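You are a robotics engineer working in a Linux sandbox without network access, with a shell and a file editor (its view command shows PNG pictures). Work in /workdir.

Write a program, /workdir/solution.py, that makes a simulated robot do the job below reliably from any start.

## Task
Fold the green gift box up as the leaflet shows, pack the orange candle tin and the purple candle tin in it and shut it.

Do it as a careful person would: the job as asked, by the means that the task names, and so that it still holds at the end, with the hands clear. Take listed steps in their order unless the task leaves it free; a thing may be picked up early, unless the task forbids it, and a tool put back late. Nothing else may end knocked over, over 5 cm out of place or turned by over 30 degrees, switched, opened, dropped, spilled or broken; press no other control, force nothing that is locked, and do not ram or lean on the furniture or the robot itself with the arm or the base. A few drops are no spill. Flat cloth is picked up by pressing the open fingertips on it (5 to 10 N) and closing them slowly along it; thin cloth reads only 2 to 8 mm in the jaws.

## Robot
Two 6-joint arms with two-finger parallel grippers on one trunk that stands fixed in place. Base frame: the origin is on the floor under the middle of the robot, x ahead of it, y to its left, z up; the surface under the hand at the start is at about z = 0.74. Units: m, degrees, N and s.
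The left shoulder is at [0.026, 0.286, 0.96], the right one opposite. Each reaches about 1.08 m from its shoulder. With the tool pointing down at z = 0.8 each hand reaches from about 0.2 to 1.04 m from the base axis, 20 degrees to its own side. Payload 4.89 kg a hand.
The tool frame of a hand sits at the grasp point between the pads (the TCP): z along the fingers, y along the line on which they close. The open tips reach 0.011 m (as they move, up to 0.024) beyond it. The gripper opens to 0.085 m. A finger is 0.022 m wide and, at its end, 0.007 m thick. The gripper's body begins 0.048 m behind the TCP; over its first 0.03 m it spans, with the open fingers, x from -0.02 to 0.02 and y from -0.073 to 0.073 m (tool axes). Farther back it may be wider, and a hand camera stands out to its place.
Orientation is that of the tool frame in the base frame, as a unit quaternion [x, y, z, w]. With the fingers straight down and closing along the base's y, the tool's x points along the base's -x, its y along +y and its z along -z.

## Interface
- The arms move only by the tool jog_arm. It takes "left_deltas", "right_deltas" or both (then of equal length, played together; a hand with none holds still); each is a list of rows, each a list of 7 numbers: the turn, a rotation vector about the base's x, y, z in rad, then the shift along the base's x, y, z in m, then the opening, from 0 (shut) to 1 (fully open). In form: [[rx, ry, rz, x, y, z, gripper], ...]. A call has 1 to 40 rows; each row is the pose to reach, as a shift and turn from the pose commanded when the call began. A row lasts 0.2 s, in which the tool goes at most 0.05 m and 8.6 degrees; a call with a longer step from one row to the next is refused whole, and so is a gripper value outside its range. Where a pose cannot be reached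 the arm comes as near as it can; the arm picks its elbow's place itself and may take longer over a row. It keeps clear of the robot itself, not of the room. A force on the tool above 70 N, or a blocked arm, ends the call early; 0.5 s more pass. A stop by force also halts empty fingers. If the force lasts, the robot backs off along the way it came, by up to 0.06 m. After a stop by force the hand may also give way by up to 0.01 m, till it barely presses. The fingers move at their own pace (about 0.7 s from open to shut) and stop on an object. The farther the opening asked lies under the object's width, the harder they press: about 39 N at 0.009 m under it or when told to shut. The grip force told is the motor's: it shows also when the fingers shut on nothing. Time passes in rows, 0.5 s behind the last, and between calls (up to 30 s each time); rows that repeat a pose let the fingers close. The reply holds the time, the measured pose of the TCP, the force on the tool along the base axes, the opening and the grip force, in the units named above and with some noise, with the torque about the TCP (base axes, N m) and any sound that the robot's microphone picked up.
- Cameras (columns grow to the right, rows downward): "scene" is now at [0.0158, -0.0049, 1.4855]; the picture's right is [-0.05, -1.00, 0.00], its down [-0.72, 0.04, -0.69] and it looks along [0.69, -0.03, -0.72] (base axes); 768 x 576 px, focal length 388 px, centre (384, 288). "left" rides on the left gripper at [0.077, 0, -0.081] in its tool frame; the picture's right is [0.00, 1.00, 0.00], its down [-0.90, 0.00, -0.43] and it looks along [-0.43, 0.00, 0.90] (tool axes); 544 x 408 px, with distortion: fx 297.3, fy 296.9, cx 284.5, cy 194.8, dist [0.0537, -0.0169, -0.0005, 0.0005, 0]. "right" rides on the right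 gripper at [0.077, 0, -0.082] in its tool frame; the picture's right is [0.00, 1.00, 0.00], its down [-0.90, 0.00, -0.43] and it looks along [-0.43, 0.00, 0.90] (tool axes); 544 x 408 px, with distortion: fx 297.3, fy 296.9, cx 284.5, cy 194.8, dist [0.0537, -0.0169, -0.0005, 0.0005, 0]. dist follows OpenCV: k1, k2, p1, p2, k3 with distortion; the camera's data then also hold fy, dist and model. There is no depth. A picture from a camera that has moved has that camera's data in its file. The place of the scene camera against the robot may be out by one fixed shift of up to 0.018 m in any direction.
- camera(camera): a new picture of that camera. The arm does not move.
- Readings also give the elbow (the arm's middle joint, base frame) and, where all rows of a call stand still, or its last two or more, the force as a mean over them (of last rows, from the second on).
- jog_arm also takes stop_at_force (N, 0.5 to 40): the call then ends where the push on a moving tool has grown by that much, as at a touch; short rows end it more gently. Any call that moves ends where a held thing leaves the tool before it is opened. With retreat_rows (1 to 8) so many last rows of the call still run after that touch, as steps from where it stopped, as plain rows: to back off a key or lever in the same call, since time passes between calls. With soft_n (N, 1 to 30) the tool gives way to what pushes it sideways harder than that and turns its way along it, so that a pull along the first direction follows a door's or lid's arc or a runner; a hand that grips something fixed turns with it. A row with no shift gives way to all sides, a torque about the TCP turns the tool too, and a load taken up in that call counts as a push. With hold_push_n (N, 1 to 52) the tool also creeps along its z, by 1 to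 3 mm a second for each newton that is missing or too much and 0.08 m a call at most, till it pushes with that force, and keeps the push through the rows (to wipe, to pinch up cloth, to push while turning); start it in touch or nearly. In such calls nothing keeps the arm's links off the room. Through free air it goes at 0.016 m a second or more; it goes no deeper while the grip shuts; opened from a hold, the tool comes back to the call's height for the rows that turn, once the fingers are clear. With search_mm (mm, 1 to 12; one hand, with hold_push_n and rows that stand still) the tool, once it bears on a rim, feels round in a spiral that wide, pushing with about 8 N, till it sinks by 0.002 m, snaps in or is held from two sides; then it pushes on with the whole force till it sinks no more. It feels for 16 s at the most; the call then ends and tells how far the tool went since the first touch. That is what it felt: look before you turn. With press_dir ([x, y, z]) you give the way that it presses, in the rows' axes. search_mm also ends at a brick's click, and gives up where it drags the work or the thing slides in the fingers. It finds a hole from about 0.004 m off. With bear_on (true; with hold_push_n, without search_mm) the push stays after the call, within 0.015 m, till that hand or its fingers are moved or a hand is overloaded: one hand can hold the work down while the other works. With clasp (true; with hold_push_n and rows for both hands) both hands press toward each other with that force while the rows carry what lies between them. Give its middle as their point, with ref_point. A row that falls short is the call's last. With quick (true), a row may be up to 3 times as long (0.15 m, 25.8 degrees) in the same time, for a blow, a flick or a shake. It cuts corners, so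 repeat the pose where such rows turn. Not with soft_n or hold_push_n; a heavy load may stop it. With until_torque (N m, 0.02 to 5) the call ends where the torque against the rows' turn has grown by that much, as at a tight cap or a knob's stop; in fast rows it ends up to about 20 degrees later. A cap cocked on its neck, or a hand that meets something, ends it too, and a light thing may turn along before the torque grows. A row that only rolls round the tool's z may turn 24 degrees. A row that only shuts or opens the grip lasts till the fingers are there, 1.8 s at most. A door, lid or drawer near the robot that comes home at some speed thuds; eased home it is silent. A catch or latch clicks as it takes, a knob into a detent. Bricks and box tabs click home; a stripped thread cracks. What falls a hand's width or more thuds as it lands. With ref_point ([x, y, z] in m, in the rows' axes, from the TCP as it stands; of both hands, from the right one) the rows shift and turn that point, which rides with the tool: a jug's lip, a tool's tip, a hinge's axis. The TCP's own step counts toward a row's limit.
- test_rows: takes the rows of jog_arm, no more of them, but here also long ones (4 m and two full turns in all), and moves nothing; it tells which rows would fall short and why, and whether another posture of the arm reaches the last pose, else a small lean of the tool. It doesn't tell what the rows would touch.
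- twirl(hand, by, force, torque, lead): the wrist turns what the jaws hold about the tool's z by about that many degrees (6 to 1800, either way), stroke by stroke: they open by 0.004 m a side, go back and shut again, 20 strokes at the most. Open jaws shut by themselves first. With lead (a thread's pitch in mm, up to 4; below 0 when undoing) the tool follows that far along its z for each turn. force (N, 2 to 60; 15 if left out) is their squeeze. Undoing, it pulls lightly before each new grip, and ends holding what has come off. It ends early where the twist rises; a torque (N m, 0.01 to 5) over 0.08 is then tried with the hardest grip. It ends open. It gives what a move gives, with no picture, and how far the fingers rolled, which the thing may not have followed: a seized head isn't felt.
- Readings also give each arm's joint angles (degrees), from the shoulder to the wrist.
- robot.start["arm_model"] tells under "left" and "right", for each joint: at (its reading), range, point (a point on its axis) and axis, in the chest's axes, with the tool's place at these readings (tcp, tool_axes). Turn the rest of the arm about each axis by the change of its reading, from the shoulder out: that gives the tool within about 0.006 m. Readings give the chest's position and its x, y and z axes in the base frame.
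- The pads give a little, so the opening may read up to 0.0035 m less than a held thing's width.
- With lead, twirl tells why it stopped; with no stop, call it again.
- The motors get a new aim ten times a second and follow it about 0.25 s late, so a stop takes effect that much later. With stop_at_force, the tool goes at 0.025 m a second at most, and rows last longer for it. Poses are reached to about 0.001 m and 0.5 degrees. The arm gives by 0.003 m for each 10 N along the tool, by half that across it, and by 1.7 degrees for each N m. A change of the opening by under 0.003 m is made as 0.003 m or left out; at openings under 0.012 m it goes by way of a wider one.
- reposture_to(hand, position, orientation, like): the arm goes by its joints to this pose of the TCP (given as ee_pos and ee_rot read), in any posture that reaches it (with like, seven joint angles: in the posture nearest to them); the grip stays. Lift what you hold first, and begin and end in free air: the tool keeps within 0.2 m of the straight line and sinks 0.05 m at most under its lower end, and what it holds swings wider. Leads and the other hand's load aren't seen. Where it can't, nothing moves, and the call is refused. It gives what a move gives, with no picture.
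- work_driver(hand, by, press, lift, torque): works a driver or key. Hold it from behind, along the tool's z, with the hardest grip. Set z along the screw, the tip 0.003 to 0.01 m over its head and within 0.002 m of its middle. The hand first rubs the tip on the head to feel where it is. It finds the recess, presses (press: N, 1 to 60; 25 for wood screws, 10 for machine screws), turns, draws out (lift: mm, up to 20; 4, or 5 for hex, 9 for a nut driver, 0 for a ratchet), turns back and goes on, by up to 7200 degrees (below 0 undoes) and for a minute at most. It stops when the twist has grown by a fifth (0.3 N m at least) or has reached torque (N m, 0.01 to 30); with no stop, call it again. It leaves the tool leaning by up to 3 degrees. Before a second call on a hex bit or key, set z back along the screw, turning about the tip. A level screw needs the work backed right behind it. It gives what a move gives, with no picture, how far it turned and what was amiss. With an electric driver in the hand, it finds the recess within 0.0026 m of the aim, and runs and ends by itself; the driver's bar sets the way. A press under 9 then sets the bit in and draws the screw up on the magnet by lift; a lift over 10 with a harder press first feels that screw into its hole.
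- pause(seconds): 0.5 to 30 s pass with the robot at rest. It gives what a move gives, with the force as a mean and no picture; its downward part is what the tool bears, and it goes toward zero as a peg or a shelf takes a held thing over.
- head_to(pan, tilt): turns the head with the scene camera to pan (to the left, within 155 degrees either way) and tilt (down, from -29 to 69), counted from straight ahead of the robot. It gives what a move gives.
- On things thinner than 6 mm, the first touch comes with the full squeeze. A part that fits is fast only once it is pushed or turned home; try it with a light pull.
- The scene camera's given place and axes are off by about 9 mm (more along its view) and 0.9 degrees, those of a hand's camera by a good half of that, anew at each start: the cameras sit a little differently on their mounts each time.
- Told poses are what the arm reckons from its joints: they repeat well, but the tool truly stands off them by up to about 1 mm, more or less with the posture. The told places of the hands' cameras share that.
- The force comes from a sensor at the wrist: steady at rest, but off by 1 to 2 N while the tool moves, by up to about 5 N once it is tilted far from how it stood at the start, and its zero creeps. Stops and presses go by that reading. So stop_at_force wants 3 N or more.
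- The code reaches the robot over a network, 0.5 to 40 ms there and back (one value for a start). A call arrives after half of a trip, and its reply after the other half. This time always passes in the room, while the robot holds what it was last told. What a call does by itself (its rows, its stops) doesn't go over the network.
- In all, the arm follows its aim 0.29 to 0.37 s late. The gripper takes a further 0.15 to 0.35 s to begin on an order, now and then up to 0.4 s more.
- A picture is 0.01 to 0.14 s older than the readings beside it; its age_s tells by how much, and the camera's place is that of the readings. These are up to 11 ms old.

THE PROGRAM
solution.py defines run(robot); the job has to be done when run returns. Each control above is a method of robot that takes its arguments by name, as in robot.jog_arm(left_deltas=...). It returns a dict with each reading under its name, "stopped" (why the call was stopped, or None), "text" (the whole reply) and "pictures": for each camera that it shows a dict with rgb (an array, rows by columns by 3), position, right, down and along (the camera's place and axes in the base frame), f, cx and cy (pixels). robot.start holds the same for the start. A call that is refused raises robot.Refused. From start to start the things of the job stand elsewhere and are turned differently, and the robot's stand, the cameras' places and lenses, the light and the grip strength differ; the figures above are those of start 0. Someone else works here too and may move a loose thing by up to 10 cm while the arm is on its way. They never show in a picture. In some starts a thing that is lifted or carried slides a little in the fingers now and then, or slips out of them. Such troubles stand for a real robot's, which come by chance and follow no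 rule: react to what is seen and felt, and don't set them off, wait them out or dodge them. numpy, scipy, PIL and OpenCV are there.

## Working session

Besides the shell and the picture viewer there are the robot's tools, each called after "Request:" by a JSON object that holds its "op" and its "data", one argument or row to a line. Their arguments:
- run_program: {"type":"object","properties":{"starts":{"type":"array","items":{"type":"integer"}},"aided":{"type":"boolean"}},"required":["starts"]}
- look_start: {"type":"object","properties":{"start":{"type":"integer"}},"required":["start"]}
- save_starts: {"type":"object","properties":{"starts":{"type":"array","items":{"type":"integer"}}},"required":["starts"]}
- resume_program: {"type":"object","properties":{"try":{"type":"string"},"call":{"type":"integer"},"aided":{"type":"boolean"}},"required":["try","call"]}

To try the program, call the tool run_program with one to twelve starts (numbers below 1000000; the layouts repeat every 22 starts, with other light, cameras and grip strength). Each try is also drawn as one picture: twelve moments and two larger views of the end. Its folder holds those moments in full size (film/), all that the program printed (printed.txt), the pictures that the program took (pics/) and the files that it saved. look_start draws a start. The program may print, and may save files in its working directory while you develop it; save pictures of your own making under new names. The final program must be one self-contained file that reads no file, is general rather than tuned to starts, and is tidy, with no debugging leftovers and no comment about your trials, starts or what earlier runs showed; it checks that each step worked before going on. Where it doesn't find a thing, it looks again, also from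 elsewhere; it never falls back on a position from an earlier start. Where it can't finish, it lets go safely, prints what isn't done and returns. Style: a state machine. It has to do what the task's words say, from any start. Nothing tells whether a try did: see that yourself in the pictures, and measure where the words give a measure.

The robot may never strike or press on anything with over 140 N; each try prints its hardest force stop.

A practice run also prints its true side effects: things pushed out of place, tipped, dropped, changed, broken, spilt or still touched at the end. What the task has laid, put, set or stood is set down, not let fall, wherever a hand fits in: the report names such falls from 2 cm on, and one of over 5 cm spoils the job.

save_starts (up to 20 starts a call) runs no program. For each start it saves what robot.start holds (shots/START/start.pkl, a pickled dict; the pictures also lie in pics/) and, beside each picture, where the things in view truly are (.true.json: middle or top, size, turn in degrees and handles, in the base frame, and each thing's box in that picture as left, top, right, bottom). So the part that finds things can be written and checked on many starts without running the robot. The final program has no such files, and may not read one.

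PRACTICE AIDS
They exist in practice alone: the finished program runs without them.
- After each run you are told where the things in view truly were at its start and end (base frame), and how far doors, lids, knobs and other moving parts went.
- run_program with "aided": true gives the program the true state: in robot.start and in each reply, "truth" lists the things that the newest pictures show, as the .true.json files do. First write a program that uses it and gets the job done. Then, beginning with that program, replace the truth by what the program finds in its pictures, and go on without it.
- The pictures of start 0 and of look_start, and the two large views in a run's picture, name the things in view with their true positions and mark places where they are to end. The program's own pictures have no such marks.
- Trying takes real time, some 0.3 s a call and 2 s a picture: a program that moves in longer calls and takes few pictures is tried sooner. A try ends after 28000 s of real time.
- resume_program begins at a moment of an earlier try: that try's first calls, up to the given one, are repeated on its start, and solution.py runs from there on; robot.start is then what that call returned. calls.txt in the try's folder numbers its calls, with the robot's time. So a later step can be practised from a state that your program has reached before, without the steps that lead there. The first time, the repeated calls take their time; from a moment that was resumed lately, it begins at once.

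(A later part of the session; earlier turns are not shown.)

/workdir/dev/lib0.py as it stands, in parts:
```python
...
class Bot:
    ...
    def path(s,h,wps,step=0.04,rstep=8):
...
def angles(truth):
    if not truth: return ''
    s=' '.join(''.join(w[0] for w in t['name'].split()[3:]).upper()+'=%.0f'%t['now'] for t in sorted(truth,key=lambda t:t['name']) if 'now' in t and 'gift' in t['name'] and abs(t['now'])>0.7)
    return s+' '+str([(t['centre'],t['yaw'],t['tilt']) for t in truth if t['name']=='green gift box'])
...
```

```bash
cd /workdir; mkdir -p src; cat > src/a_geom.py <<'E'
"""Fold the green gift box, pack the two candle tins in it and shut it.

Lengths are in mm and angles in degrees, except at the robot's interface.
The box frame has u to the right, v toward the lid and z up; its origin is the
middle of the base, in the mid-plane of the card.
"""
import cv2
import numpy as np
from scipy.spatial.transform import Rotation

# ------------------------------------------------------------------ geometry

X, Y, Z = np.eye(3)


def vec(*a):
    return np.array(a, float)


def unit(v):
    v = np.asarray(v, float)
    return v / np.linalg.norm(v)


def sin(a):
    return np.sin(np.radians(a))


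def cos(a):
    return np.cos(np.radians(a))


def azimuth(v):
    return np.degrees(np.arctan2(v[1], v[0]))


def wrap(a):
    return (a + 180) % 360 - 180


def cross(a, b):
    return np.array([a[1] * b[2] - a[2] * b[1], a[2] * b[0] - a[0] * b[2], a[0] * b[1] - a[1] * b[0]])


def shift(p):
    T = np.eye(4)
    T[:3, 3] = p
    return T


def turn(axis, angle, about=(0, 0, 0)):
    """Rotation about the line along a unit axis through a point."""
    x, y, z = axis
    K = np.array([[0, -z, y], [z, 0, -x], [-y, x, 0]])
    T = np.eye(4)
    T[:3, :3] += sin(angle) * K + (1 - cos(angle)) * K @ K
    T[:3, 3] = about - T[:3, :3] @ about
    return T


def frame(p, z, x):
    """Pose at p with its z axis along z and its x axis as near as can be to x."""
    z = unit(z)
    x = unit(x - z * np.dot(x, z))
    T = shift(p)
    T[:3, :3] = np.column_stack([x, cross(z, x), z])
    return T


def inv(T):
    U = np.eye(4)
    U[:3, :3] = T[:3, :3].T
    U[:3, 3] = -U[:3, :3] @ T[:3, 3]
    return U


def apply(T, points):
    return np.asarray(points, float) @ T[:3, :3].T + T[:3, 3]


def rotvec(A, B):
    """Rotation vector (rad, base axes) that takes pose A's axes to pose B's."""
    return Rotation.from_matrix(B[:3, :3] @ A[:3, :3].T).as_rotvec()


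def blend(A, B, t):
    T = shift(A[:3, 3] + t * (B[:3, 3] - A[:3, 3]))
    T[:3, :3] = Rotation.from_rotvec(t * rotvec(A, B)).as_matrix() @ A[:3, :3]
    return T


# ------------------------------------------------------------------ the box

CARD = 2.9
HALF = CARD / 2


class Panel:
    """A convex piece of the blank, hinged to its parent. `out` points from the hinge into it."""

    def __init__(self, parent, hinge, out, outline):
        self.parent, self.hinge, self.out = parent, vec(*hinge, 0), vec(*out, 0)
        self.axis = cross(self.out, Z)
        pts = np.array(outline, float)
        if np.sum(pts[:, 0] * np.roll(pts[:, 1], -1) - pts[:, 1] * np.roll(pts[:, 0], -1)) < 0:
            pts = pts[::-1]
        self.outline = pts
        self.corners = np.column_stack([pts, np.zeros(len(pts))])


def blank_panels():
    def both(half):
        return half + [(-u, v) for u, v in half[::-1]]

    panels = {
        'base': Panel(None, (0, 0), (1, 0), both([(88.3, -54), (88.3, 54)])),
        'front': Panel('base', (0, -54), (0, -1), both([(85, -120.5), (85, -54)])),
        'back': Panel('base', (0, 54), (0, 1), both([(85, 54), (85, 121.2)])),
        'lid': Panel('back', (0, 121.2), (0, 1), both([(76.5, 121.2), (76.5, 225.5)])),
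        'tuck': Panel('lid', (0, 225.5), (0, 1),
                      both([(71, 225.5), (71, 262), (69, 272), (63.5, 280), (56, 284.3), (47, 285.5)])),
    }
    ear = [(85, 57), (130, 57), (133.5, 61), (133.5, 103), (109, 116.3), (85, 118)]
    wing = [(76.5, 123), (88, 126), (100, 132), (110, 140), (121, 151.5), (133.5, 168.5), (133.5, 198), (76.5, 218)]
    for s, side in ((1, 'R'), (-1, 'L')):
        def add(name, parent, u, outline):
            panels[name + side] = Panel(parent, (s * u, 0), (s, 0), [(s * a, b) for a, b in outline])
        add('frontear', 'front', 85, [(u, -v) for u, v in ear])
        add('backear', 'back', 85, ear)
        add('wing', 'lid', 76.5, wing)
        add('outer', 'base', 88.3, [(88.3, -55), (155.3, -55), (155.3, 55), (88.3, 55)])
        add('top', 'outer' + side, 155.3, [(155.3, -51), (162.1, -51), (162.1, 51), (155.3, 51)])
        add('inner', 'top' + side, 162.1, [(162.1, -51), (225.5, -47.7), (225.5, 47.7), (162.1, 51)])
    return panels


PANELS = blank_panels()
SIDE = {1: 'R', -1: 'L'}


class Box:
    """Where the box stands (pose of its frame) and how far each of its creases is folded."""

    def __init__(self, pose, angles=None):
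        self.pose = pose
        self.angles = {name: 0.0 for name in PANELS}
        self.angles.update(angles or {})

    def changed(self, pose=None, **angles):
        return Box(self.pose if pose is None else pose, {**self.angles, **angles})

    def frames(self):
        """For each panel, the map from its place in the flat blank to the robot's base frame."""
        out = {}
        for name, p in PANELS.items():
            out[name] = self.pose if p.parent is None else out[p.parent] @ turn(p.axis, self.angles[name], p.hinge)
        return out

    def distance(self, points, skip=()):
        """Distance of each point from the card's surface."""
        best = np.full(len(points), 1e9)
        for name, T in self.frames().items():
            if name not in skip:
                best = np.minimum(best, panel_distance(PANELS[name], apply(inv(T), points)))
        return best


def panel_distance(panel, q):
    a = panel.outline
    e = np.roll(a, -1, 0) - a
    d = q[:, None, :2] - a
    t = np.clip((d * e).sum(2) / (e * e).sum(1), 0, 1)
    flat = np.linalg.norm(d - t[..., None] * e, axis=2).min(1)
    flat[(e[:, 0] * d[..., 1] - e[:, 1] * d[..., 0] >= 0).all(1)] = 0
    return np.hypot(flat, np.maximum(np.abs(q[:, 2]) - HALF, 0))


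# ------------------------------------------------------------------ hands and arms

OPEN = 85.0
SHOULDER = vec(60, -420, 960)
JOINT_LOW, JOINT_HIGH = vec(-170, -95, 2, -66, -170, -175), vec(170, 112, 164, 273, 170, 175)


def reach(width):
    """How far the fingertips stand beyond the TCP at an opening."""
    return np.sqrt(57.5 ** 2 - (width / 2 - 5.7) ** 2) - 33.5


def hand_balls(width):
    """The gripper and its camera as balls (x, y, z, radius) in the tool frame."""
    d, h = reach(width), width / 2
    knuckle = vec(52 + 0.13 * width, -64 - 0.1 * width)
    finger = [(x, h + 3.5, d - z, 3.5) for x in (-7.5, 0, 7.5) for z in (3.5, 12, 22, 32)]
    finger += [(x, h + 8, d - z, r) for x in (-4, 4) for z, r in ((10, 4), (20, 5), (31, 6.5))]
    finger += [(x, h + y, d - z, 7) for x in (-7, 7) for y, z in ((7, 44), (16, 47.5), (25, 51))]
    for t in (0, 0.33, 0.66):
        finger += [(x, (h + 7) * (1 - t) + 13.2 * t, (d - 44) * (1 - t) - 77.5 * t, 7) for x in (-13, 13)]
    for t in (0.33, 0.66, 1):
        finger += [(x, *(vec(h + 25, d - 51) * (1 - t) + knuckle * t), 9) for x in (-5, 5)]
    finger += [(0, *(knuckle * 0.5 + vec(30.6, -84) * 0.5), 13)]
    balls = finger + [(x, -y, z, r) for x, y, z, r in finger]
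    balls += [(x, y, -60, 11) for x in (-9, 9) for y in (-10, 10)]
    balls += [(0, y, -85, 24) for y in (-20, 0, 20)] + [(0, 0, -112, 38), (0, 0, -140, 39)]
    balls += [(-42, y, z, 16) for y in (-10, 10) for z in (-98, -113)]
    balls += [(50, 0, -120, 14)] + [(80, y, -98, 21) for y in (-10, 10)]
    return np.array(balls, float)


MIRROR = np.diag([1.0, -1, 1, 1])


def arm_posture(hand, T):
    """Joint angles, arm balls and the reach to spare for a tool pose (wrist not flipped)."""
    if hand == 'left':
        T = MIRROR @ T @ MIRROR
    x, z = T[:3, 0], T[:3, 2]
    wrist = T[:3, 3] - 242 * z
    w = wrist - SHOULDER
    q1 = azimuth(w) - np.degrees(np.arcsin(min(1, 134 / np.hypot(w[0], w[1]))))
    e, n = vec(cos(q1), sin(q1), 0), vec(-sin(q1), cos(q1), 0)
    link = unit(cross(z, n))
    bend = wrist - 100 * link
    r, h = (bend - SHOULDER) @ e, bend[2] - SHOULDER[2]
    span = np.hypot(r, h)
    q3 = np.degrees(np.arccos(np.clip((span ** 2 - 425 ** 2 - 392 ** 2) / (2 * 425 * 392), -1, 1)))
    q2 = azimuth((h, r)) - azimuth((425 + 392 * cos(q3), 392 * sin(q3)))
    q4 = q2 + q3 + azimuth((link @ e, link[2]))
    q5 = np.degrees(np.arccos(np.clip(z @ n, -1, 1)))
    q6 = azimuth((-x @ link, -x @ cross(z, link)))
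    elbow = SHOULDER + 425 * (e * sin(q2) + Z * cos(q2))
    chain = [(elbow + 138 * n, elbow + 7 * n, 62, 3), (elbow + 7 * n, bend - 127 * n, 46, 9),
             (bend - 160 * n, bend + 20 * n, 44, 6), (bend - 20 * link, wrist, 44, 4),
             (wrist - 20 * z, wrist + 70 * z, 42, 4)]
    balls = np.vstack([np.column_stack([np.linspace(a, b, k), np.full(k, rad)]) for a, b, rad, k in chain])
    if hand == 'left':
        balls[:, 1] *= -1
    return vec(q1, q2, q3, q4, q5, q6), balls, 817 - span


def posture_margin(q, spare):
    """Roughly the degrees left before a joint's end, a stretched elbow or the wrist's singularity."""
    return min((q - JOINT_LOW).min(), (JOINT_HIGH - q).min(), spare - 5, q[4] - 18, 162 - q[4])


def body_balls(hand, T, width):
    balls = hand_balls(width)
    balls[:, :3] = apply(T, balls[:, :3])
    return np.vstack([balls, arm_posture(hand, T)[1]])


def gap(a, b):
    """Clearance between two sets of balls."""
    return (np.linalg.norm(a[:, None, :3] - b[:, :3], axis=2) - a[:, None, 3] - b[:, 3]).min()
E
cat > dev/t1.py <<'E'
import sys,pickle; sys.path.insert(0,'src')
from a_geom import *
np.set_printoptions(precision=1,suppress=True,linewidth=200)
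for i in (0,2,10):
  st=pickle.load(open(f'shots/{i}/start.pkl','rb'))
  for h in('left','right'):
    T=shift(np.array(st[h+'_ee_pos'])*1000); T[:3,:3]=Rotation.from_quat(st[h+'_ee_rot']).as_matrix()
    print(arm_posture(h,T)[0],st[h+'_joint angles'])
def ear_grip(wall,s,gam,flip):
    d=-1 if wall=='front' else 1
    a=vec(s*sin(gam),d*cos(gam),0)
    tip=vec(s*106,d*84,0)
    return frame(tip+a*23.7,-a,cross(a,Z)*flip)
for xe in (550,650):
 for wall in('back','front'):
  res=[]
  for hand in('left','right'):
   for s in(1,-1):
    for gam in (45,55,65):
     for flip in(1,-1):
      for dy in(-25,0,25):
       for y in (-100,0,100):
        yaw=(180 if s>0 else 0)+dy
        B=shift((0,0,741.5))@turn(Z,yaw); p=apply(B,vec(s*92,(1 if wall=='back' else -1)*84,0)); B=shift((xe-p[0],y,0))@B
        G=ear_grip(wall,s,gam,flip); m=1e9;c=1e9
        for a in range(0,141,20):
            box=Box(B,{wall:a}); T=box.frames()[wall]@G
            q,balls,sp=arm_posture(hand,T); m=min(m,posture_margin(q,sp))
            if a in(0,60,120,140):
              bb=body_balls(hand,T,3); c=min(c,(box.distance(bb[:,:3],skip=(wall+'ear'+SIDE[s],))-bb[:,3])[bb[:,3]>4].min())
        res.append((round(m),round(c,1),hand,s,gam,flip,dy,y))
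  res=[r for r in res if r[1]>0]; res.sort(reverse=True); print(xe,wall); [print('  ',r) for r in res[:6]]
  print('  dy0:',[r for r in res if r[6]==0][:5])
E
time python3 dev/t1.py
```

```text
[ 14.2   5.8  96.5 102.3  90.   14.2] [14.2, 5.8, 0.0, 96.6, 102.4, 90.0, 14.2]
[-8.9 10.  89.2 99.4 90.1 -8.8] [-8.9, 10.1, 0.0, 89.2, 99.3, 90.1, -8.9]
[-59.7 -13.6 127.4 113.9  90.  -59.7] [-59.7, -13.5, 0.0, 127.3, 113.8, 90.0, -59.6]
[ 13.8   5.   95.5 100.5  89.9  13.8] [13.8, 5.0, 0.0, 95.5, 100.5, 90.0, 13.8]
[  8.   14.9  89.4 104.3  90.    8. ] [8.0, 14.9, 0.0, 89.3, 104.2, 90.0, 8.1]
[-53.4 -12.4 125.3 112.9  90.  -53.4] [-53.4, -12.3, 0.0, 125.2, 112.9, 90.0, -53.4]
550 back
   (13, np.float64(6.4), 'right', -1, 45, 1, -25, -100)
   (13, np.float64(6.4), 'right', -1, 45, -1, -25, -100)
   (13, np.float64(6.4), 'left', 1, 45, 1, 25, 100)
   (13, np.float64(6.4), 'left', 1, 45, -1, 25, 100)
   (6, np.float64(6.4), 'right', 1, 45, 1, -25, 100)
   (6, np.float64(6.4), 'right', 1, 45, -1, -25, 100)
  dy0: [(-6, np.float64(6.4), 'right', 1, 45, 1, 0, 100), (-6, np.float64(6.4), 'right', 1, 45, -1, 0, 100), (-6, np.float64(6.4), 'right', -1, 45, 1, 0, 0), (-6, np.float64(6.4), 'right', -1, 45, -1, 0, 0), (-6, np.float64(6.4), 'left', 1, 45, 1, 0, 0)]
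550 front
   (13, np.float64(6.4), 'right', 1, 45, 1, -25, -100)
   (13, np.float64(6.4), 'right', 1, 45, -1, -25, -100)
   (13, np.float64(6.4), 'left', -1, 45, 1, 25, 100)
   (13, np.float64(6.4), 'left', -1, 45, -1, 25, 100)
   (6, np.float64(6.4), 'right', -1, 45, 1, -25, 100)
   (6, np.float64(6.4), 'right', -1, 45, -1, -25, 100)
  dy0: [(-6, np.float64(6.4), 'right', 1, 45, 1, 0, 0), (-6, np.float64(6.4), 'right', 1, 45, -1, 0, 0), (-6, np.float64(6.4), 'right', -1, 45, 1, 0, 100), (-6, np.float64(6.4), 'right', -1, 45, -1, 0, 100), (-6, np.float64(6.4), 'left', 1, 45, 1, 0, -100)]
650 back
   (13, np.float64(6.4), 'right', -1, 45, -1, 25, -100)
   (13, np.float64(6.4), 'left', 1, 45, 1, -25, 100)
   (11, np.float64(6.4), 'right', 1, 45, 1, -25, 100)
   (11, np.float64(6.4), 'right', 1, 45, -1, -25, 100)
   (11, np.float64(6.4), 'left', -1, 45, 1, 25, -100)
   (11, np.float64(6.4), 'left', -1, 45, -1, 25, -100)
  dy0: [(6, np.float64(6.4), 'right', 1, 45, 1, 0, 100), (6, np.float64(6.4), 'right', 1, 45, -1, 0, 100), (6, np.float64(6.4), 'left', -1, 45, 1, 0, -100), (6, np.float64(6.4), 'left', -1, 45, -1, 0, -100), (-1, np.float64(6.4), 'right', 1, 45, 1, 0, 0)]
650 front
   (13, np.float64(6.4), 'right', 1, 45, -1, 25, -100)
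   (13, np.float64(6.4), 'left', -1, 45, 1, -25, 100)
   (11, np.float64(6.4), 'right', -1, 45, 1, -25, 100)
   (11, np.float64(6.4), 'right', -1, 45, -1, -25, 100)
   (11, np.float64(6.4), 'left', 1, 45, 1, 25, -100)
   (11, np.float64(6.4), 'left', 1, 45, -1, 25, -100)
  dy0: [(6, np.float64(6.4), 'right', -1, 45, 1, 0, 100), (6, np.float64(6.4), 'right', -1, 45, -1, 0, 100), (6, np.float64(6.4), 'left', 1, 45, 1, 0, -100), (6, np.float64(6.4), 'left', 1, 45, -1, 0, -100), (-1, np.float64(6.4), 'right', -1, 45, 1, 0, 0)]
real	0m9.748s
user	0m9.727s
sys	0m0.102s
```

```bash
cd /workdir; cat > dev/t1.py <<'E'
import sys,pickle; sys.path.insert(0,'src')
from a_geom import *
np.set_printoptions(precision=0,suppress=True,linewidth=200)
def ear_grip(wall,s,gam,flip):
    d=-1 if wall=='front' else 1
    a=vec(s*sin(gam),d*cos(gam),0)
    tip=vec(s*106,d*84,0)
    return frame(tip+a*23.7,-a,cross(a,Z)*flip)
for xe in (550,650):
 for wall,hand in(('back','right'),('back','left'),('front','left'),('front','right')):
   for gam in (45,):
      for y in (-100,0,100):
        s=1;flip=1
        B=shift((0,0,741.5))@turn(Z,180); p=apply(B,vec(s*92,0,0)); B=shift((xe-p[0],y,0))@B
        G=ear_grip(wall,s,gam,flip); out=[]
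        for a in (0,15,30,90,140):
            box=Box(B,{wall:a}); T=box.frames()[wall]@G
            q,balls,sp=arm_posture(hand,T); out.append(str(q[3:]))
        print(xe,wall,hand,gam,y,*out)
E
time python3 dev/t1.py
```

```text
550 back right 45 -100 [295.  27.  90.] [278.  31.  62.] [266.  42.  43.] [220. 106.  17.] [189. 151.   7.]
550 back right 45 0 [289.  48.  90.] [277.  51.  71.] [263.  60.  55.] [206. 114.  26.] [163. 153.  23.]
550 back right 45 100 [279.  65.  90.] [268.  68.  75.] [255.  75.  62.] [193. 119.  34.] [140. 153.  35.]
550 back left 45 -100 [  8. 164.  90.] [ 63. 162.  66.] [ 99. 157.  50.] [178. 123.  41.] [233.  91.  60.]
550 back left 45 0 [ 34. 168.  90.] [ 90. 165.  57.] [123. 158.  41.] [192. 120.  35.] [244.  82.  55.]
550 back left 45 100 [ 49. 173.  90.] [122. 168.  40.] [150. 159.  27.] [205. 114.  27.] [253.  69.  48.]
550 front left 45 -100 [279.  65. -90.] [ 268.   68. -105.] [ 255.   75. -118.] [ 193.  119. -146.] [ 140.  153. -145.]
550 front left 45 0 [289.  48. -90.] [ 277.   51. -109.] [ 263.   60. -125.] [ 206.  114. -154.] [ 163.  153. -157.]
550 front left 45 100 [295.  27. -90.] [ 278.   31. -118.] [ 266.   42. -137.] [ 220.  106. -163.] [ 189.  151. -173.]
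550 front right 45 -100 [ 49. 173. -90.] [ 122.  168. -140.] [ 150.  159. -153.] [ 205.  114. -153.] [ 253.   69. -132.]
550 front right 45 0 [ 34. 168. -90.] [  90.  165. -123.] [ 123.  158. -139.] [ 192.  120. -145.] [ 244.   82. -125.]
550 front right 45 100 [  8. 164. -90.] [  63.  162. -114.] [  99.  157. -130.] [ 178.  123. -139.] [ 233.   91. -120.]
650 back right 45 -100 [278.  32.  90.] [262.  36.  64.] [248.  45.  45.] [210. 103.  13.] [192. 148.  -4.]
650 back right 45 0 [274.  47.  90.] [261.  50.  70.] [248.  58.  54.] [200. 110.  21.] [170. 151.   9.]
650 back right 45 100 [267.  61.  90.] [255.  63.  74.] [242.  70.  60.] [189. 115.  28.] [148. 153.  21.]
650 back left 45 -100 [  8. 170.  90.] [ 72. 166.  51.] [108. 159.  36.] [176. 120.  35.] [224.  86.  57.]
650 back left 45 0 [ 24. 174.  90.] [110. 168.  35.] [135. 159.  24.] [188. 116.  29.] [233.  77.  52.]
650 back left 45 100 [ 41. 179.  90.] [153. 169.   8.] [162. 159.   8.] [199. 110.  22.] [239.  66.  46.]
650 front left 45 -100 [267.  61. -90.] [ 255.   63. -106.] [ 242.   70. -120.] [ 189.  115. -152.] [ 148.  153. -159.]
650 front left 45 0 [274.  47. -90.] [ 261.   50. -110.] [ 248.   58. -126.] [ 200.  110. -159.] [ 170.  151. -171.]
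650 front left 45 100 [278.  32. -90.] [ 262.   36. -116.] [ 248.   45. -135.] [ 210.  103. -167.] [192. 148. 176.]
650 front right 45 -100 [ 41. 179. -90.] [ 153.  169. -172.] [ 162.  159. -172.] [ 199.  110. -158.] [ 239.   66. -134.]
650 front right 45 0 [ 24. 174. -90.] [ 110.  168. -145.] [ 135.  159. -156.] [ 188.  116. -151.] [ 233.   77. -128.]
650 front right 45 100 [  8. 170. -90.] [  72.  166. -129.] [ 108.  159. -144.] [ 176.  120. -145.] [ 224.   86. -123.]
real	0m0.493s
user	0m0.633s
sys	0m0.050s
```

```bash
cd /workdir; cat > src/b_robot.py <<'E'


# ------------------------------------------------------------------ the robot

HANDS = ('left', 'right')
OTHER = {'left': 'right', 'right': 'left'}


class Trouble(Exception):
    """A step did not come out as it should."""


def tool_path(start, waypoints, step=40, turn_step=8):
    """Rows (pose, opening) from a start row through waypoints, in steps no longer than given."""
    rows, (T0, w0) = [], start
    for T1, w1 in waypoints:
        n = max(np.linalg.norm(T1[:3, 3] - T0[:3, 3]) / step, np.degrees(np.linalg.norm(rotvec(T0, T1))) / turn_step)
        n = max(1, int(np.ceil(n - 1e-6)))
        rows += [(blend(T0, T1, k / n), w0 + (w1 - w0) * k / n) for k in range(1, n + 1)]
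        T0, w0 = T1, w1
    return rows


class Arms:
    """Moves the hands through absolute poses and keeps the latest readings."""

    def __init__(self, robot):
        self.robot, self.reply = robot, robot.start
        self.aim = {h: (self.pose(h), min(OPEN, self.width(h))) for h in HANDS}

    def pose(self, hand):
        T = shift(1000 * np.array(self.reply[hand + '_ee_pos']))
        T[:3, :3] = Rotation.from_quat(self.reply[hand + '_ee_rot']).as_matrix()
        return T

    def width(self, hand):
        return 1000 * self.reply[hand + '_grip_width']

    def force(self, hand):
        return np.array(self.reply.get(hand + '_mean force') or self.reply[hand + '_wrist_force'], float)

    def sync(self, hand):
        self.aim[hand] = (self.pose(hand), self.aim[hand][1])

    def play(self, rows, **options):
        """Plays rows for one or both hands; returns why the robot stopped early, or None."""
        total = max(len(r) for r in rows.values())
        rows = {h: r + r[-1:] * (total - len(r)) for h, r in rows.items()}
        done = 0
        while done < total:
            n = min(40, total - done)
            for h, r in rows.items():
                turned = [np.linalg.norm(rotvec(self.aim[h][0], T)) > 2.8 for T, _ in r[done:done + n]]
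                n = turned.index(True) if any(turned) else n
            deltas = {h + '_deltas': [[*rotvec(self.aim[h][0], T).tolist(),
                                       *((T[:3, 3] - self.aim[h][0][:3, 3]) / 1000).tolist(),
                                       float(np.clip(w / OPEN, 0, 1))] for T, w in r[done:done + n]]
                      for h, r in rows.items()}
            self.reply = self.robot.jog_arm(**deltas, **options)
            done += n
            for h, r in rows.items():
                self.aim[h] = r[done - 1]
                if self.reply['stopped'] or 'hold_push_n' in options:
                    self.sync(h)
            if self.reply['stopped']:
                return self.reply['stopped']
        return None

    def move(self, hand, waypoints, step=40, turn_step=8, **options):
        return self.play({hand: tool_path(self.aim[hand], waypoints, step, turn_step)}, **options)

    def grip(self, hand, width):
        return self.play({hand: [(self.aim[hand][0], width)]})

    def picture(self, camera):
        reply = self.robot.camera(camera=camera)
        self.reply = {**self.reply, **reply}
        return reply['pictures'][camera]
E
cat > dev/dbg.py <<'E'

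# ---- development helpers
import pickle
np.set_printoptions(precision=1, suppress=True, linewidth=200)
TN={'front wall':'front','back wall':'back','lid':'lid','tuck flap':'tuck'}
for _s,_n in(('R','right'),('L','left')):
    for _a,_b in(('front ear','frontear'),('back ear','backear'),('lid wing','wing'),('outer wall','outer'),('wall top','top'),('inner wall','inner')): TN[_n+' '+_a]=_b+_s
def true_box(truth,old=None):
    ang=dict(old.angles) if old else {}; P=[];Q=[]; pose=old.pose if old else None; seen=[]
    for t in truth or []:
        n=t['name'][15:]
        if t['name']=='green gift box':
            pose=shift((*(1000*np.array(t['centre'][:2])),740+HALF))@turn(Z,t['yaw']); P+=[(0,0)]*2;Q+=[t['centre'][:2]]*2; tilt=(t['tilt'],t['centre'][2])
        if n in TN and t['name'].startswith('green'):
            ang[TN[n]]=t['now']; seen.append((TN[n],t))
    b=Box(pose,ang); F=Box(np.eye(4),ang).frames()
    for n,t in seen:
        if n in('front','back','outerL','outerR'): P.append(PANELS[n].hinge[:2]); Q.append(t['pivot'][:2])
    if len(P)>=5:
        P=np.array(P,float);Q=1000*np.array(Q);p=P-P.mean(0);q=Q-Q.mean(0)
        y=azimuth(((p*q).sum(),(p[:,0]*q[:,1]-p[:,1]*q[:,0]).sum())); y0=azimuth(pose[:3,0]); y=y0+np.clip(wrap(y-y0),-.5,.5)
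        R=turn(Z,y); b.pose=shift((*(Q.mean(0)-R[:2,:2]@P.mean(0)),740+HALF))@R
    b.seen=[n for n,_ in seen]
    return b
def tstr(truth):
    s=' '.join('%s=%.0f'%(TN[t['name'][15:]],t['now']) for t in sorted(truth or [],key=lambda t:t['name']) if t['name'][15:] in TN and t['name'].startswith('green') and abs(t['now'])>0.9)
    return s+' '+' '.join('@%d,%d,%d y%d t%d'%(*np.round(1000*np.array(t['centre'])),t['yaw'],t['tilt']) for t in truth or [] if t['name']=='green gift box')
def rep(A,tag,hands='',B=None):
    s=tag
    for h in HANDS:
        if h[0] in hands:
            T=A.pose(h); f=A.force(h); p=T[:3,3]+T[:3,2]*reach(A.width(h))
            if B is not None: p=apply(inv(B),p); f=f@B[:3,:3]
            s+=' %s%s F%s w%.0f'%(h[0],np.round(p).astype(int),np.round(f).astype(int),A.width(h))
    print(s,'|',tstr(A.reply.get('truth')),(A.reply.get('stopped') or '')[:60])
def tip(p,z,x,w=0):
    z=unit(z); return frame(np.array(p,float)-z*reach(w),z,x)
E
cat > mk.sh <<'E'
#!/bin/sh
cd /workdir; cat src/a_geom.py src/b_robot.py dev/dbg.py "$@" > solution.py; python3 -c "import ast;ast.parse(open('/workdir/solution.py').read())"
E
chmod +x mk.sh
cat > dev/e10.py <<'E'
def run(robot):
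    A=Arms(robot); box=true_box(robot.start['truth']); B=box.pose; xe=545
    down=lambda p,az=180: frame(p,-Z,vec(cos(az),sin(az),0))
    A.move('left',[(down((450,400,1050)),OPEN)])
    G=tip((0,0,HALF),-Z,turn(Z,225-azimuth(B[:3,0]))[:3,0],OPEN)
    A.move('right',[(shift((0,0,100))@B@G,OPEN),(shift((0,0,3))@B@G,OPEN)]); A.picture('scene')
    A.move('right',[(shift((0,0,3))@B@G,OPEN)]*3,hold_push_n=8,bear_on=True); rep(A,'pressed','r',B)
    G=inv(B)@A.aim['right'][0]
    B1=shift((660,50,B[2,3]))@turn(Z,azimuth(B[:3,0])); B2=shift((xe+92,50,B[2,3]))@turn(Z,180)
    A.move('right',[(B1@G,OPEN)],step=15,hold_push_n=8,bear_on=True); rep(A,'moved','r',B1)
    A.move('right',[(B2@G,OPEN)],step=15,turn_step=5,hold_push_n=8,bear_on=True); rep(A,'turned','r',B2)
    A.move('right',[(shift((0,0,100))@A.aim['right'][0],OPEN),(down((450,-300,900)),OPEN)]); A.sync('right'); A.picture('scene'); rep(A,'off')
E
./mk.sh dev/e10.py
```

```text
(no output)
```

Request:
{"op": "run_program", "data": {
  "starts": [10],
  "aided": true
}}

```text
start 10: the program ran to its end; ended at 16 s after 8 calls; force stops 0; side effects: none; picture: runs/018_start10/film.png
truly, at the start (base frame, m): green gift box middle [0.75, -0.037, 0.741], turned -88.0 degrees; candle tin middle [0.921, 0.158, 0.751], turned 178.0 degrees; green gift box inside top [0.754, -0.037, 0.743], turned -88.0 degrees; candle tin middle [0.765, -0.329, 0.751], turned -92.0 degrees; green gift box left inner wall middle [0.744, 0.158, 0.741], turned to 0.0 degrees (shut 90.0, open 0.0); green gift box left front ear middle [0.661, 0.069, 0.741], turned to -0.0 degrees (shut 90.0, open 0.0); green gift box left wall top middle [0.745, 0.121, 0.741], turned to 0.0 degrees (shut 90.0, open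 0.0); green gift box left outer wall middle [0.746, 0.085, 0.741], turned to -0.0 degrees (shut 90.0, open 0.0); dome nut middle [0.675, -0.655, 0.758], turned -90.0 degrees; green gift box left back ear middle [0.833, 0.074, 0.741], turned to 0.0 degrees (shut 90.0, open 0.0); green gift box front wall middle [0.663, -0.04, 0.741], turned to 0.0 degrees (shut 90.0, open 0.0); green gift box back wall middle [0.838, -0.035, 0.741], turned to -0.0 degrees (shut 90.0, open 0.0); green gift box left lid wing middle [0.92, 0.07, 0.741], turned to 0.0 degrees (shut 90.0, open 0.0); new cartridge middle [0.773, -0.635, 0.774], turned -90.0 degrees
truly, at the end (base frame, m): green gift box middle [0.662, 0.025, 0.741], turned -101.0 degrees; candle tin middle [0.922, 0.161, 0.751], turned 176.0 degrees; green gift box inside top [0.666, 0.024, 0.743], turned -101.0 degrees; green gift box front wall middle [0.576, 0.042, 0.741], turned to -0.0 degrees (shut 90.0, open 0.0); green gift box left front ear middle [0.598, 0.148, 0.742], turned to 0.0 degrees (shut 90.0, open 0.0); green gift box left outer wall middle [0.685, 0.145, 0.742], turned to 0.0 degrees (shut 90.0, open 0.0); green gift box back wall middle [0.748, 0.008, 0.741], turned to -0.0 degrees (shut 90.0, open 0.0); green gift box right front ear middle [0.557, -0.065, 0.742], turned to 0.1 degrees (shut 90.0, open 0.0); green gift box left wall top middle [0.692, 0.181, 0.742], turned to -0.0 degrees (shut 90.0, open 0.0); green gift box right outer wall middle [0.639, -0.095, 0.742], turned to 0.0 degrees (shut 90.0, open 0.0); green gift box left back ear middle [0.767, 0.115, 0.742], turned to 0.0 degrees (shut 90.0, open 0.0); green gift box right back ear middle [0.726, -0.098, 0.742], turned to 0.1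 degrees (shut 90.0, open 0.0); green gift box left inner wall middle [0.699, 0.217, 0.742], turned to 0.0 degrees (shut 90.0, open 0.0); green gift box right wall top middle [0.631, -0.131, 0.742], turned to 0.0 degrees (shut 90.0, open 0.0); green gift box lid middle [0.832, -0.008, 0.741], turned to 0.0 degrees (shut 90.0, open 0.0); green gift box right inner wall middle [0.624, -0.166, 0.742], turned to 0.0 degrees (shut 90.0, open 0.0)
truly, parts that move: green gift box left inner wall turns from 90 (shut) to 0 (open) degrees: 0 at the start, 0 to 0 on the way, 0 at the end; green gift box left front ear turns from 90 (shut) to 0 (open) degrees: -0 at the start, -0 to -0 on the way, 0 at the end; green gift box left wall top turns from 90 (shut) to 0 (open) degrees: 0 at the start, 0 to 0 on the way, -0 at the end; green gift box left outer wall turns from 90 (shut) to 0 (open) degrees: -0 at the start, -0 to -0 on the way, 0 at the end; green gift box left back ear turns from 90 (shut) to 0 (open) degrees: 0 at the start, 0 to 0 on the way, 0 at the end; green gift box front wall turns from 90 (shut) to 0 (open) degrees: 0 at the start, 0 to 0 on the way, -0 at the end; green gift box back wall turns from 90 (shut) to 0 (open) degrees: -0 at the start, -0 to -0 on the way, -0 at the end; green gift box left lid wing turns from 90 (shut) to 0 (open) degrees: 0 at the start, 0 to 0 on the way, 0 at the end
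pressed r[0 0 1] F[ 1 -1  6] w86 |  @750,-37,741 y-88 t0 
moved r[1 2 1] F[3 2 7] w86 |  @686,27,741 y-93 t0 
turned r[ 1 -1  1] F[0 0 8] w86 |  @662,25,741 y-101 t0 
off |  @662,25,741 y-101 t0
```

```bash
cd /workdir; tail -n 32 runs/008_start10/solution.py; cat runs/008_start10/printed.txt | cut -c1-160
```

```text
    if not truth: return ''
    s=' '.join(''.join(w[0] for w in t['name'].split()[3:]).upper()+'=%.0f'%t['now'] for t in sorted(truth,key=lambda t:t['name']) if 'now' in t and 'gift' in t['name'] and abs(t['now'])>0.7)
    return s+' '+str([(t['centre'],t['yaw'],t['tilt']) for t in truth if t['name']=='green gift box'])
def rep(b,h,tag,c=None,B=None):
    r=b.last; p=np.array(r[h+'_ee_pos']); f=np.array(r[h+'_wrist_force'])
    if c is not None: p=(p-c)@B; f=f@B
    print(tag,h[0],np.round(p*1000,1),'F',np.round(f,1),'w',r[h+'_grip_width'],'|',angles(r.get('truth')))
def run(robot):
    b=Bot(robot); c,B=tbox(robot.start['truth'])
    W=lambda u,v,z: c+B@np.array([u,v,z])/1000
    O=lambda z,y: B@frame(z,y)
    RL=O([0.5,0,-0.866],[0,-1,0])
    RL=O([0.5,0,-0.866],[0,1,0])
    RL=O([0.5,0,-0.866],[0,-1,0])
    RR=O([0,0,-1],[0,1,0])
    U=25
    b.play({'left':b.path('left',[(W(U-5,25,150),RL,0.5),(W(U-5,25,35),RL,0.5)]),'right':b.path('right',[(W(U,-140,150),RR,0),(W(U,-140,35),RR,0)])})
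    b.go('left',[(W(U-5,25,5),RL,0.5)],step=0.002,stop_at_force=4); rep(b,'left','touch',c,B)
    b.play({'left':[(*b.cmd['left'],0.5)]*5},hold_push_n=30,bear_on=True,press_dir=[0,0,-1]); rep(b,'left','hold',c,B)
    b.cam('scene')
    z=23.0
    b.go('right',[(W(U,-131,z),RR,0)])
    b.play({'right':[(*b.cmd['right'],0)]*8},hold_push_n=9,press_dir=list(B[:,1]),bear_on=True); rep(b,'right','push',c,B)
    L=66.5
    for a0,a1 in ((0,5),(5,10),(10,15),(15,20),(20,30),(30,40)):
        p0=b.cmd['right'][0]
        f=lambda a: B@np.array([0,-L*np.cos(np.radians(a)),L*np.sin(np.radians(a))])/1000
        d=-unit(f((a0+a1)/2))
        b.play({'right':[(p0+f(a)-f(a0),RR,0) for a in np.linspace(a0,a1,5)[1:]]},hold_push_n=9,press_dir=list(d),bear_on=True); rep(b,'right','arc %d'%a1,c,B)
    b.go('right',[(b.cmd['right'][0]+B@[0,-0.02,0.02],RR,0)]); rep(b,'right','off',c,B)
    b.last=robot.pause(seconds=3); rep(b,'right','wait',c,B)
    b.cam('right')
STOPPED stopped in row 7 (left hand): the force on the tool changed by as much
touch l [20.2 24.7 27.5] F [ 1.5 -0.4  0.8] w 0.0425 |  [([0.75, -0.037, 0.741], -88.0, 0)]
hold l [19.9 25.5 26.6] F [ 0.  -4.8 29.7] w 0.0439 |  [([0.75, -0.037, 0.741], -88.0, 0)]
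push r [  25.4 -126.3   23.7] F [-1.  -6.2  2.1] w 0.0 |  [([0.75, -0.037, 0.741], -88.0, 0)]
arc 5 r [  25.  -124.9   27.3] F [ 0.6 -7.2 -0.9] w 0.0 | FW=3 [([0.751, -0.037, 0.741], -88.0, 0)]
arc 10 r [  25.4 -123.4   32.1] F [ 0.7 -8.9 -0.4] w 0.0 | FW=7 [([0.752, -0.037, 0.741], -88.0, 0)]
arc 15 r [  25.5 -121.7   37.4] F [-0.1 -8.1 -2.1] w 0.0 | FW=12 [([0.753, -0.037, 0.741], -88.0, 0)]
arc 20 r [  25.6 -119.1   43. ] F [ 0.4 -9.9 -2. ] w 0.0 | FW=16 [([0.754, -0.037, 0.741], -88.0, 0)]
arc 30 r [  25.5 -113.5   54.2] F [ 1.2 -9.7  0.9] w 0.0 | FW=26 [([0.755, -0.037, 0.741], -88.0, 0)]
arc 40 r [  25.5 -106.6   64.8] F [ 1.1 -9.1  2.1] w 0.0 | FW=37 [([0.755, -0.037, 0.741], -88.0, 0)]
off r [  25.8 -124.    84.7] F [ 0.2  0.2 -0.9] w 0.0 | FW=13 [([0.755, -0.037, 0.741], -88.0, 0)]
wait r [  25.7 -124.    84.6] F [-0.1  0.  -0.6] w 0.0 | FW=13 [([0.755, -0.037, 0.741], -88.0, 0)]
```

```bash
cd /workdir; cat > dev/t1.py <<'E'
import sys,pickle; sys.path.insert(0,'src')
from a_geom import *
np.set_printoptions(precision=0,suppress=True,linewidth=200)
def ear_grip(s,gam,flip):
    a=vec(s*sin(gam),cos(gam),0)
    return frame(vec(s*106,84,0)+a*23.7,-a,cross(a,Z)*flip)
def wall_grip(u,flip): return frame(vec(u,-54-42-23.7,0),Y,X*flip)
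def m(hand,Ts):
    r=[]
    for T in Ts:
        q,b,sp=arm_posture(hand,T); r.append(posture_margin(q,sp))
    return min(r)
for xc in (640,740):
  print('xc',xc)
  for yaw in range(-180,1,15):
    B=shift((xc,0,741.5))@turn(Z,yaw); s=''
    for hand,u in (('left',-35),('right',35)):
        s+=' %s front:'%hand[0]+str([round(m(hand,[Box(B,{'front':a}).frames()['front']@wall_grip(u,f) for a in (22,40,72,100,120,140)])) for f in(1,-1)])
    for a0 in (35,50):
      s+=' | ear R %d:'%a0+str([round(m('right',[Box(B,{'back':a}).frames()['back']@ear_grip(1,45,f) for a in (a0,72,100,120,140)])) for f in(1,-1)])
    print(yaw,s)
E
time python3 dev/t1.py
```

```text
xc 640
-180  l front:[5, -4] r front:[-64, -64] | ear R 35:[9, 9] | ear R 50:[9, 9]
-165  l front:[6, 6] r front:[11, -3] | ear R 35:[17, -2] | ear R 50:[17, -2]
-150  l front:[-7, -7] r front:[12, 0] | ear R 35:[9, -3] | ear R 50:[21, -3]
-135  l front:[-15, -15] r front:[5, 1] | ear R 35:[6, 6] | ear R 50:[15, 15]
-120  l front:[-10, -10] r front:[5, 5] | ear R 35:[11, 11] | ear R 50:[16, 16]
-105  l front:[6, 6] r front:[16, 16] | ear R 35:[19, 19] | ear R 50:[21, 21]
-90  l front:[33, 33] r front:[33, 33] | ear R 35:[26, 26] | ear R 50:[26, 26]
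-75  l front:[16, 16] r front:[6, 6] | ear R 35:[-30, -30] | ear R 50:[15, 15]
-60  l front:[5, 5] r front:[-10, -10] | ear R 35:[-103, -103] | ear R 50:[-49, -49]
-45  l front:[1, 5] r front:[-15, -15] | ear R 35:[-161, -161] | ear R 50:[-110, -110]
-30  l front:[0, 12] r front:[-7, -7] | ear R 35:[-201, -201] | ear R 50:[-155, -155]
-15  l front:[-3, 11] r front:[6, 6] | ear R 35:[-224, -224] | ear R 50:[-183, -183]
0  l front:[-64, -64] r front:[-4, 5] | ear R 35:[-229, -229] | ear R 50:[-194, -194]
xc 740
-180  l front:[-29, -29] r front:[-124, -124] | ear R 35:[11, 4] | ear R 50:[11, 4]
-165  l front:[-64, -64] r front:[-41, -41] | ear R 35:[21, -5] | ear R 50:[21, -5]
-150  l front:[-87, -87] r front:[9, -2] | ear R 35:[10, 0] | ear R 50:[22, -4]
-135  l front:[-98, -98] r front:[4, -2] | ear R 35:[6, 6] | ear R 50:[15, 15]
-120  l front:[-96, -96] r front:[8, 8] | ear R 35:[11, 11] | ear R 50:[16, 16]
-105  l front:[-83, -83] r front:[-23, -23] | ear R 35:[18, 18] | ear R 50:[20, 20]
-90  l front:[-58, -58] r front:[-58, -58] | ear R 35:[-42, -42] | ear R 50:[15, 15]
-75  l front:[-23, -23] r front:[-83, -83] | ear R 35:[-129, -129] | ear R 50:[-73, -73]
-60  l front:[8, 8] r front:[-96, -96] | ear R 35:[-201, -201] | ear R 50:[-147, -147]
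-45  l front:[-2, 4] r front:[-98, -98] | ear R 35:[-255, -255] | ear R 50:[-205, -205]
-30  l front:[-2, 9] r front:[-87, -87] | ear R 35:[-292, -292] | ear R 50:[-247, -247]
-15  l front:[-41, -41] r front:[-64, -64] | ear R 35:[-311, -311] | ear R 50:[-271, -271]
0  l front:[-124, -124] r front:[-29, -29] | ear R 35:[-311, -311] | ear R 50:[-277, -277]
real	0m0.988s
user	0m0.993s
sys	0m0.088s
```

```bash
cd /workdir; cat > src/d_plan.py <<'E'


# ------------------------------------------------------------------ keeping clear

def tip_pose(p, z, x, width=0.0):
    """Tool pose whose fingertips, at that opening, are centred on p."""
    z = unit(z)
    return frame(np.array(p, float) - z * reach(width), z, x)


def flipped(T):
    """The same grasp with the hand's camera on the other side."""
    return T @ turn(Z, 180)


def backed(T, by):
    return T @ shift((0, 0, -by))


def raised(T, by):
    return shift((0, 0, by)) @ T


def swing(hand, A, B, t):
    """A pose between two others that lets the last wrist joint go the way it can."""
    z = unit((1 - t) * A[:3, 2] + t * B[:3, 2] - Z * t * (1 - t) * max(0, -A[:3, 2] @ B[:3, 2]) * 4)
    T = frame((1 - t) * A[:3, 3] + t * B[:3, 3], z, X if abs(z[0]) < 0.9 else Y)
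    roll = (1 - t) * arm_posture(hand, A)[0][5] + t * arm_posture(hand, B)[0][5] - arm_posture(hand, T)[0][5]
    return T @ turn(Z, roll if hand == 'right' else -roll)


class Room:
    """What the hands have to keep clear of, and ways through it."""

    def __init__(self, arms):
        self.arms = arms
        self.table = 740.0
        self.box = None
        self.things = np.zeros((0, 4))

    def balls(self, hand):
        return body_balls(hand, *self.arms.aim[hand])

    def clearance(self, hand, T, width, box=None, skip=(), other=None, tips=True):
        """Least margin of a pose to the arm's limits, the table, the box, the other arm and things."""
        q, _, spare = arm_posture(hand, T)
        balls = body_balls(hand, T, width)
        if not tips:
            balls = balls[balls[:, 3] > 6.6]
        margins = [posture_margin(q, spare), (balls[:, 2] - balls[:, 3]).min() - self.table]
        near = balls[balls[:, 2] - balls[:, 3] < self.table + 330]
        if box is not None and len(near):
            margins.append((box.distance(near[:, :3], skip) - near[:, 3]).min())
        if other is not None:
            margins.append(gap(balls, other) - 8)
        if len(self.things) and len(near):
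            margins.append(gap(near, self.things))
        return min(margins)

    def free_rows(self, hand, stops, width):
        rows, (A, _) = [], self.arms.aim[hand]
        for B in stops:
            n = int(np.ceil(max(np.linalg.norm(B[:3, 3] - A[:3, 3]) / 45,
                                np.degrees(np.arccos(np.clip(A[:3, 2] @ B[:3, 2], -1, 1))) / 8,
                                abs(arm_posture(hand, A)[0][5] - arm_posture(hand, B)[0][5]) / 8, 1)))
            rows += tool_path((A, width), [(swing(hand, A, B, k / n), width) for k in range(1, n + 1)], 48, 8.4)
            A = B
        return rows

    def route(self, hand, goal, width):
        """Rows that take a hand through free air to a pose: the first way that is clear, else the best."""
        start, other = self.arms.aim[hand][0], self.balls(OTHER[hand])
        side = 1 if hand == 'left' else -1
        ends = [self.clearance(hand, T, width, self.box, other=other) for T in (start, goal)]
        ways = [[goal]]
        for top in (self.table + 140, self.table + 220, self.table + 300):
            a, b = (raised(T, max(0, top - T[2, 3])) for T in (start, goal))
            ways += [[b, goal], [a, goal], [a, b, goal]]
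            for out in (280, 420):
                via = swing(hand, a, b, 0.5)
                via = frame((560, side * out, via[2, 3]), -Z, via[:3, 0])
                ways += [[via, goal], [a, via, b, goal]]
        best = None
        for way in ways:
            rows = self.free_rows(hand, way, width)
            worst = 1e9
            for T, _ in rows[:-1]:
                allowed = min(12, *(e - 1 + 0.15 * np.linalg.norm(T[:3, 3] - E[:3, 3]) for e, E in zip(ends, (start, goal))))
                worst = min(worst, self.clearance(hand, T, width, self.box, other=other) - allowed)
                if best and worst < best[0]:
                    break
            if best is None or worst > best[0]:
                best = (worst, rows)
            if worst >= 0:
                break
        if best[0] < -10:
            raise Trouble(f'no clear way for the {hand} hand')
        return best[1]

    def travel(self, hand, goal, width):
        if self.arms.play({hand: self.route(hand, goal, width)}):
            raise Trouble(f'the {hand} hand was stopped on its way')
        if np.linalg.norm(self.arms.pose(hand)[:3, 3] - goal[:3, 3]) > 1.5:
            self.arms.sync(hand)
            self.arms.move(hand, [(goal, width)])

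    def rest_pose(self, hand):
        return frame((520, 380 if hand == 'left' else -380, self.table + 280), -Z, -X)


def best_of(options, score, least=0.0, what='a step'):
    """The option with the highest score, which has to reach a least value."""
    scores = [score(o) for o in options]
    if max(scores) < least:
        raise Trouble(f'no room for {what} ({max(scores):.0f})')
    return options[int(np.argmax(scores))]
E
cat > mk.sh <<'E'
#!/bin/sh
cd /workdir; cat src/a_geom.py src/b_robot.py src/d_plan.py dev/dbg.py "$@" > solution.py; python3 -c "import ast;ast.parse(open('/workdir/solution.py').read())"
E
cat > dev/e11.py <<'E'
def wall_grip(u, depth=42):
    return tip_pose((u,-54-depth,0),Y,X)
def ear_grip(s,gam=45):
    a=vec(s*sin(gam),cos(gam),0)
    return tip_pose((s*106,84,0),-a,cross(a,Z))
def see(A,R):
    A.picture('scene'); R.box=true_box(A.reply['truth'],R.box); return R.box
def lift_front(A,R):
    box=R.box; B=box.pose
    opts=[]
    for hand in HANDS:
        for u in (-30,30):
            for f in (1,-1):
                P=B@tip_pose((u,-131,-HALF),-Z,X*f); G=wall_grip(u); G=G if (box.changed(front=90).frames()['front']@G)[:3,0]@P[:3,0]>0 else flipped(G)
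                Ts=[P,raised(P,60),box.changed(front=40).frames()['front']@G,box.changed(front=90).frames()['front']@G]
                m=min(posture_margin(*arm_posture(hand,T)[::2]) for T in Ts)
                if m<5: continue
                ob=np.vstack([body_balls(hand,T,0) for T in (P,raised(B@tip_pose((u,-90,0),-Z,X*f),60))])
                for az in range(0,181,45):
                    for g in (1,-1):
                        d=vec(cos(az),sin(az),0); H=B@tip_pose((u,20,HALF),-Z*cos(30)-d*sin(30),d*g,42)
                        opts.append((min(m,R.clearance(OTHER[hand],H,42,other=ob,tips=False)),hand,u,P,G,H))
    m,hand,u,P,G,H=best_of(opts,lambda o:o[0]); hold=OTHER[hand]; print('lift',m,hand,u,H[:3,2])
    R.travel(hold,raised(H,15),42)
    A.move(hold,[(raised(H,2),42)],step=10)
    A.play({hold:[(raised(H,2),42)]*8},hold_push_n=30,bear_on=True,press_dir=[0,0,-1]); rep(A,'hold','lr',B)
    R.travel(hand,raised(P,20),0); A.move(hand,[(raised(P,-0.3),0)],step=10)
    A.play({hand:[A.aim[hand]]*8},hold_push_n=9,press_dir=B[:3,1].tolist(),bear_on=True); rep(A,'push','lr',B)
    f=lambda a: B[:3,:3]@vec(0,-66.5*cos(a),66.5*sin(a))
    for a0,a1 in ((0,7),(7,15),(15,27),(27,42),(42,60)):
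        T=A.aim[hand][0]
        A.play({hand:[(shift(f(a)-f(a0))@T,0) for a in np.linspace(a0,a1,5)[1:]]},hold_push_n=9,press_dir=(-unit(f((a0+a1)/2))).tolist(),bear_on=True); rep(A,'arc %d'%a1,hand[0],B)
    T=A.aim[hand][0]; A.move(hand,[(shift(B[:3,:3]@vec(0,-10,20))@T,0),(shift(B[:3,:3]@vec(0,-45,30))@T,60)]); A.sync(hand)
    box=see(A,R); W=box.changed(front=40).frames()['front']@G
    A.move(hand,[(backed(W,45),60)]); A.move(hand,[(W,60)],step=12); A.grip(hand,0); rep(A,'pinched',hand[0],box.pose)
    A.move(hold,[(raised(A.aim[hold][0],30),42)]); A.sync(hold); R.box=box.changed(front=40); R.travel(hold,R.rest_pose(hold),OPEN)
    return hand,G
def run(robot):
    A=Arms(robot); R=Room(A); R.box=true_box(robot.start['truth']); xe=545
    hand,G=lift_front(A,R); box=see(A,R); rep(A,'free',hand[0],box.pose)
    G=inv(box.frames()['front'])@A.aim[hand][0]; print(hand,G)
    at=lambda B,a: (Box(B,{'front':a}).frames()['front']@G,0)
    B=box.pose; B1=shift((xe+110,0,B[2,3]+1))@turn(Z,-90)
    A.move(hand,[at(raised(B,1),a) for a in (55,72)]+[at(B1,72)],step=20,turn_step=6); rep(A,'moved',hand[0],B1)
    A.move(hand,[at(B1,a) for a in range(78,141,6)]+[at(B1,141)]*2); rep(A,'over',hand[0],B1)
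    A.move(hand,[at(B1,a) for a in range(135,71,-7)]); rep(A,'back',hand[0],B1)
    A.grip(hand,40); rep(A,'open',hand[0],B1)
    A.move(hand,[(backed(A.aim[hand][0],50),40)]); see(A,R); rep(A,'off')
E
./mk.sh dev/e11.py
```

```text
(no output)
```

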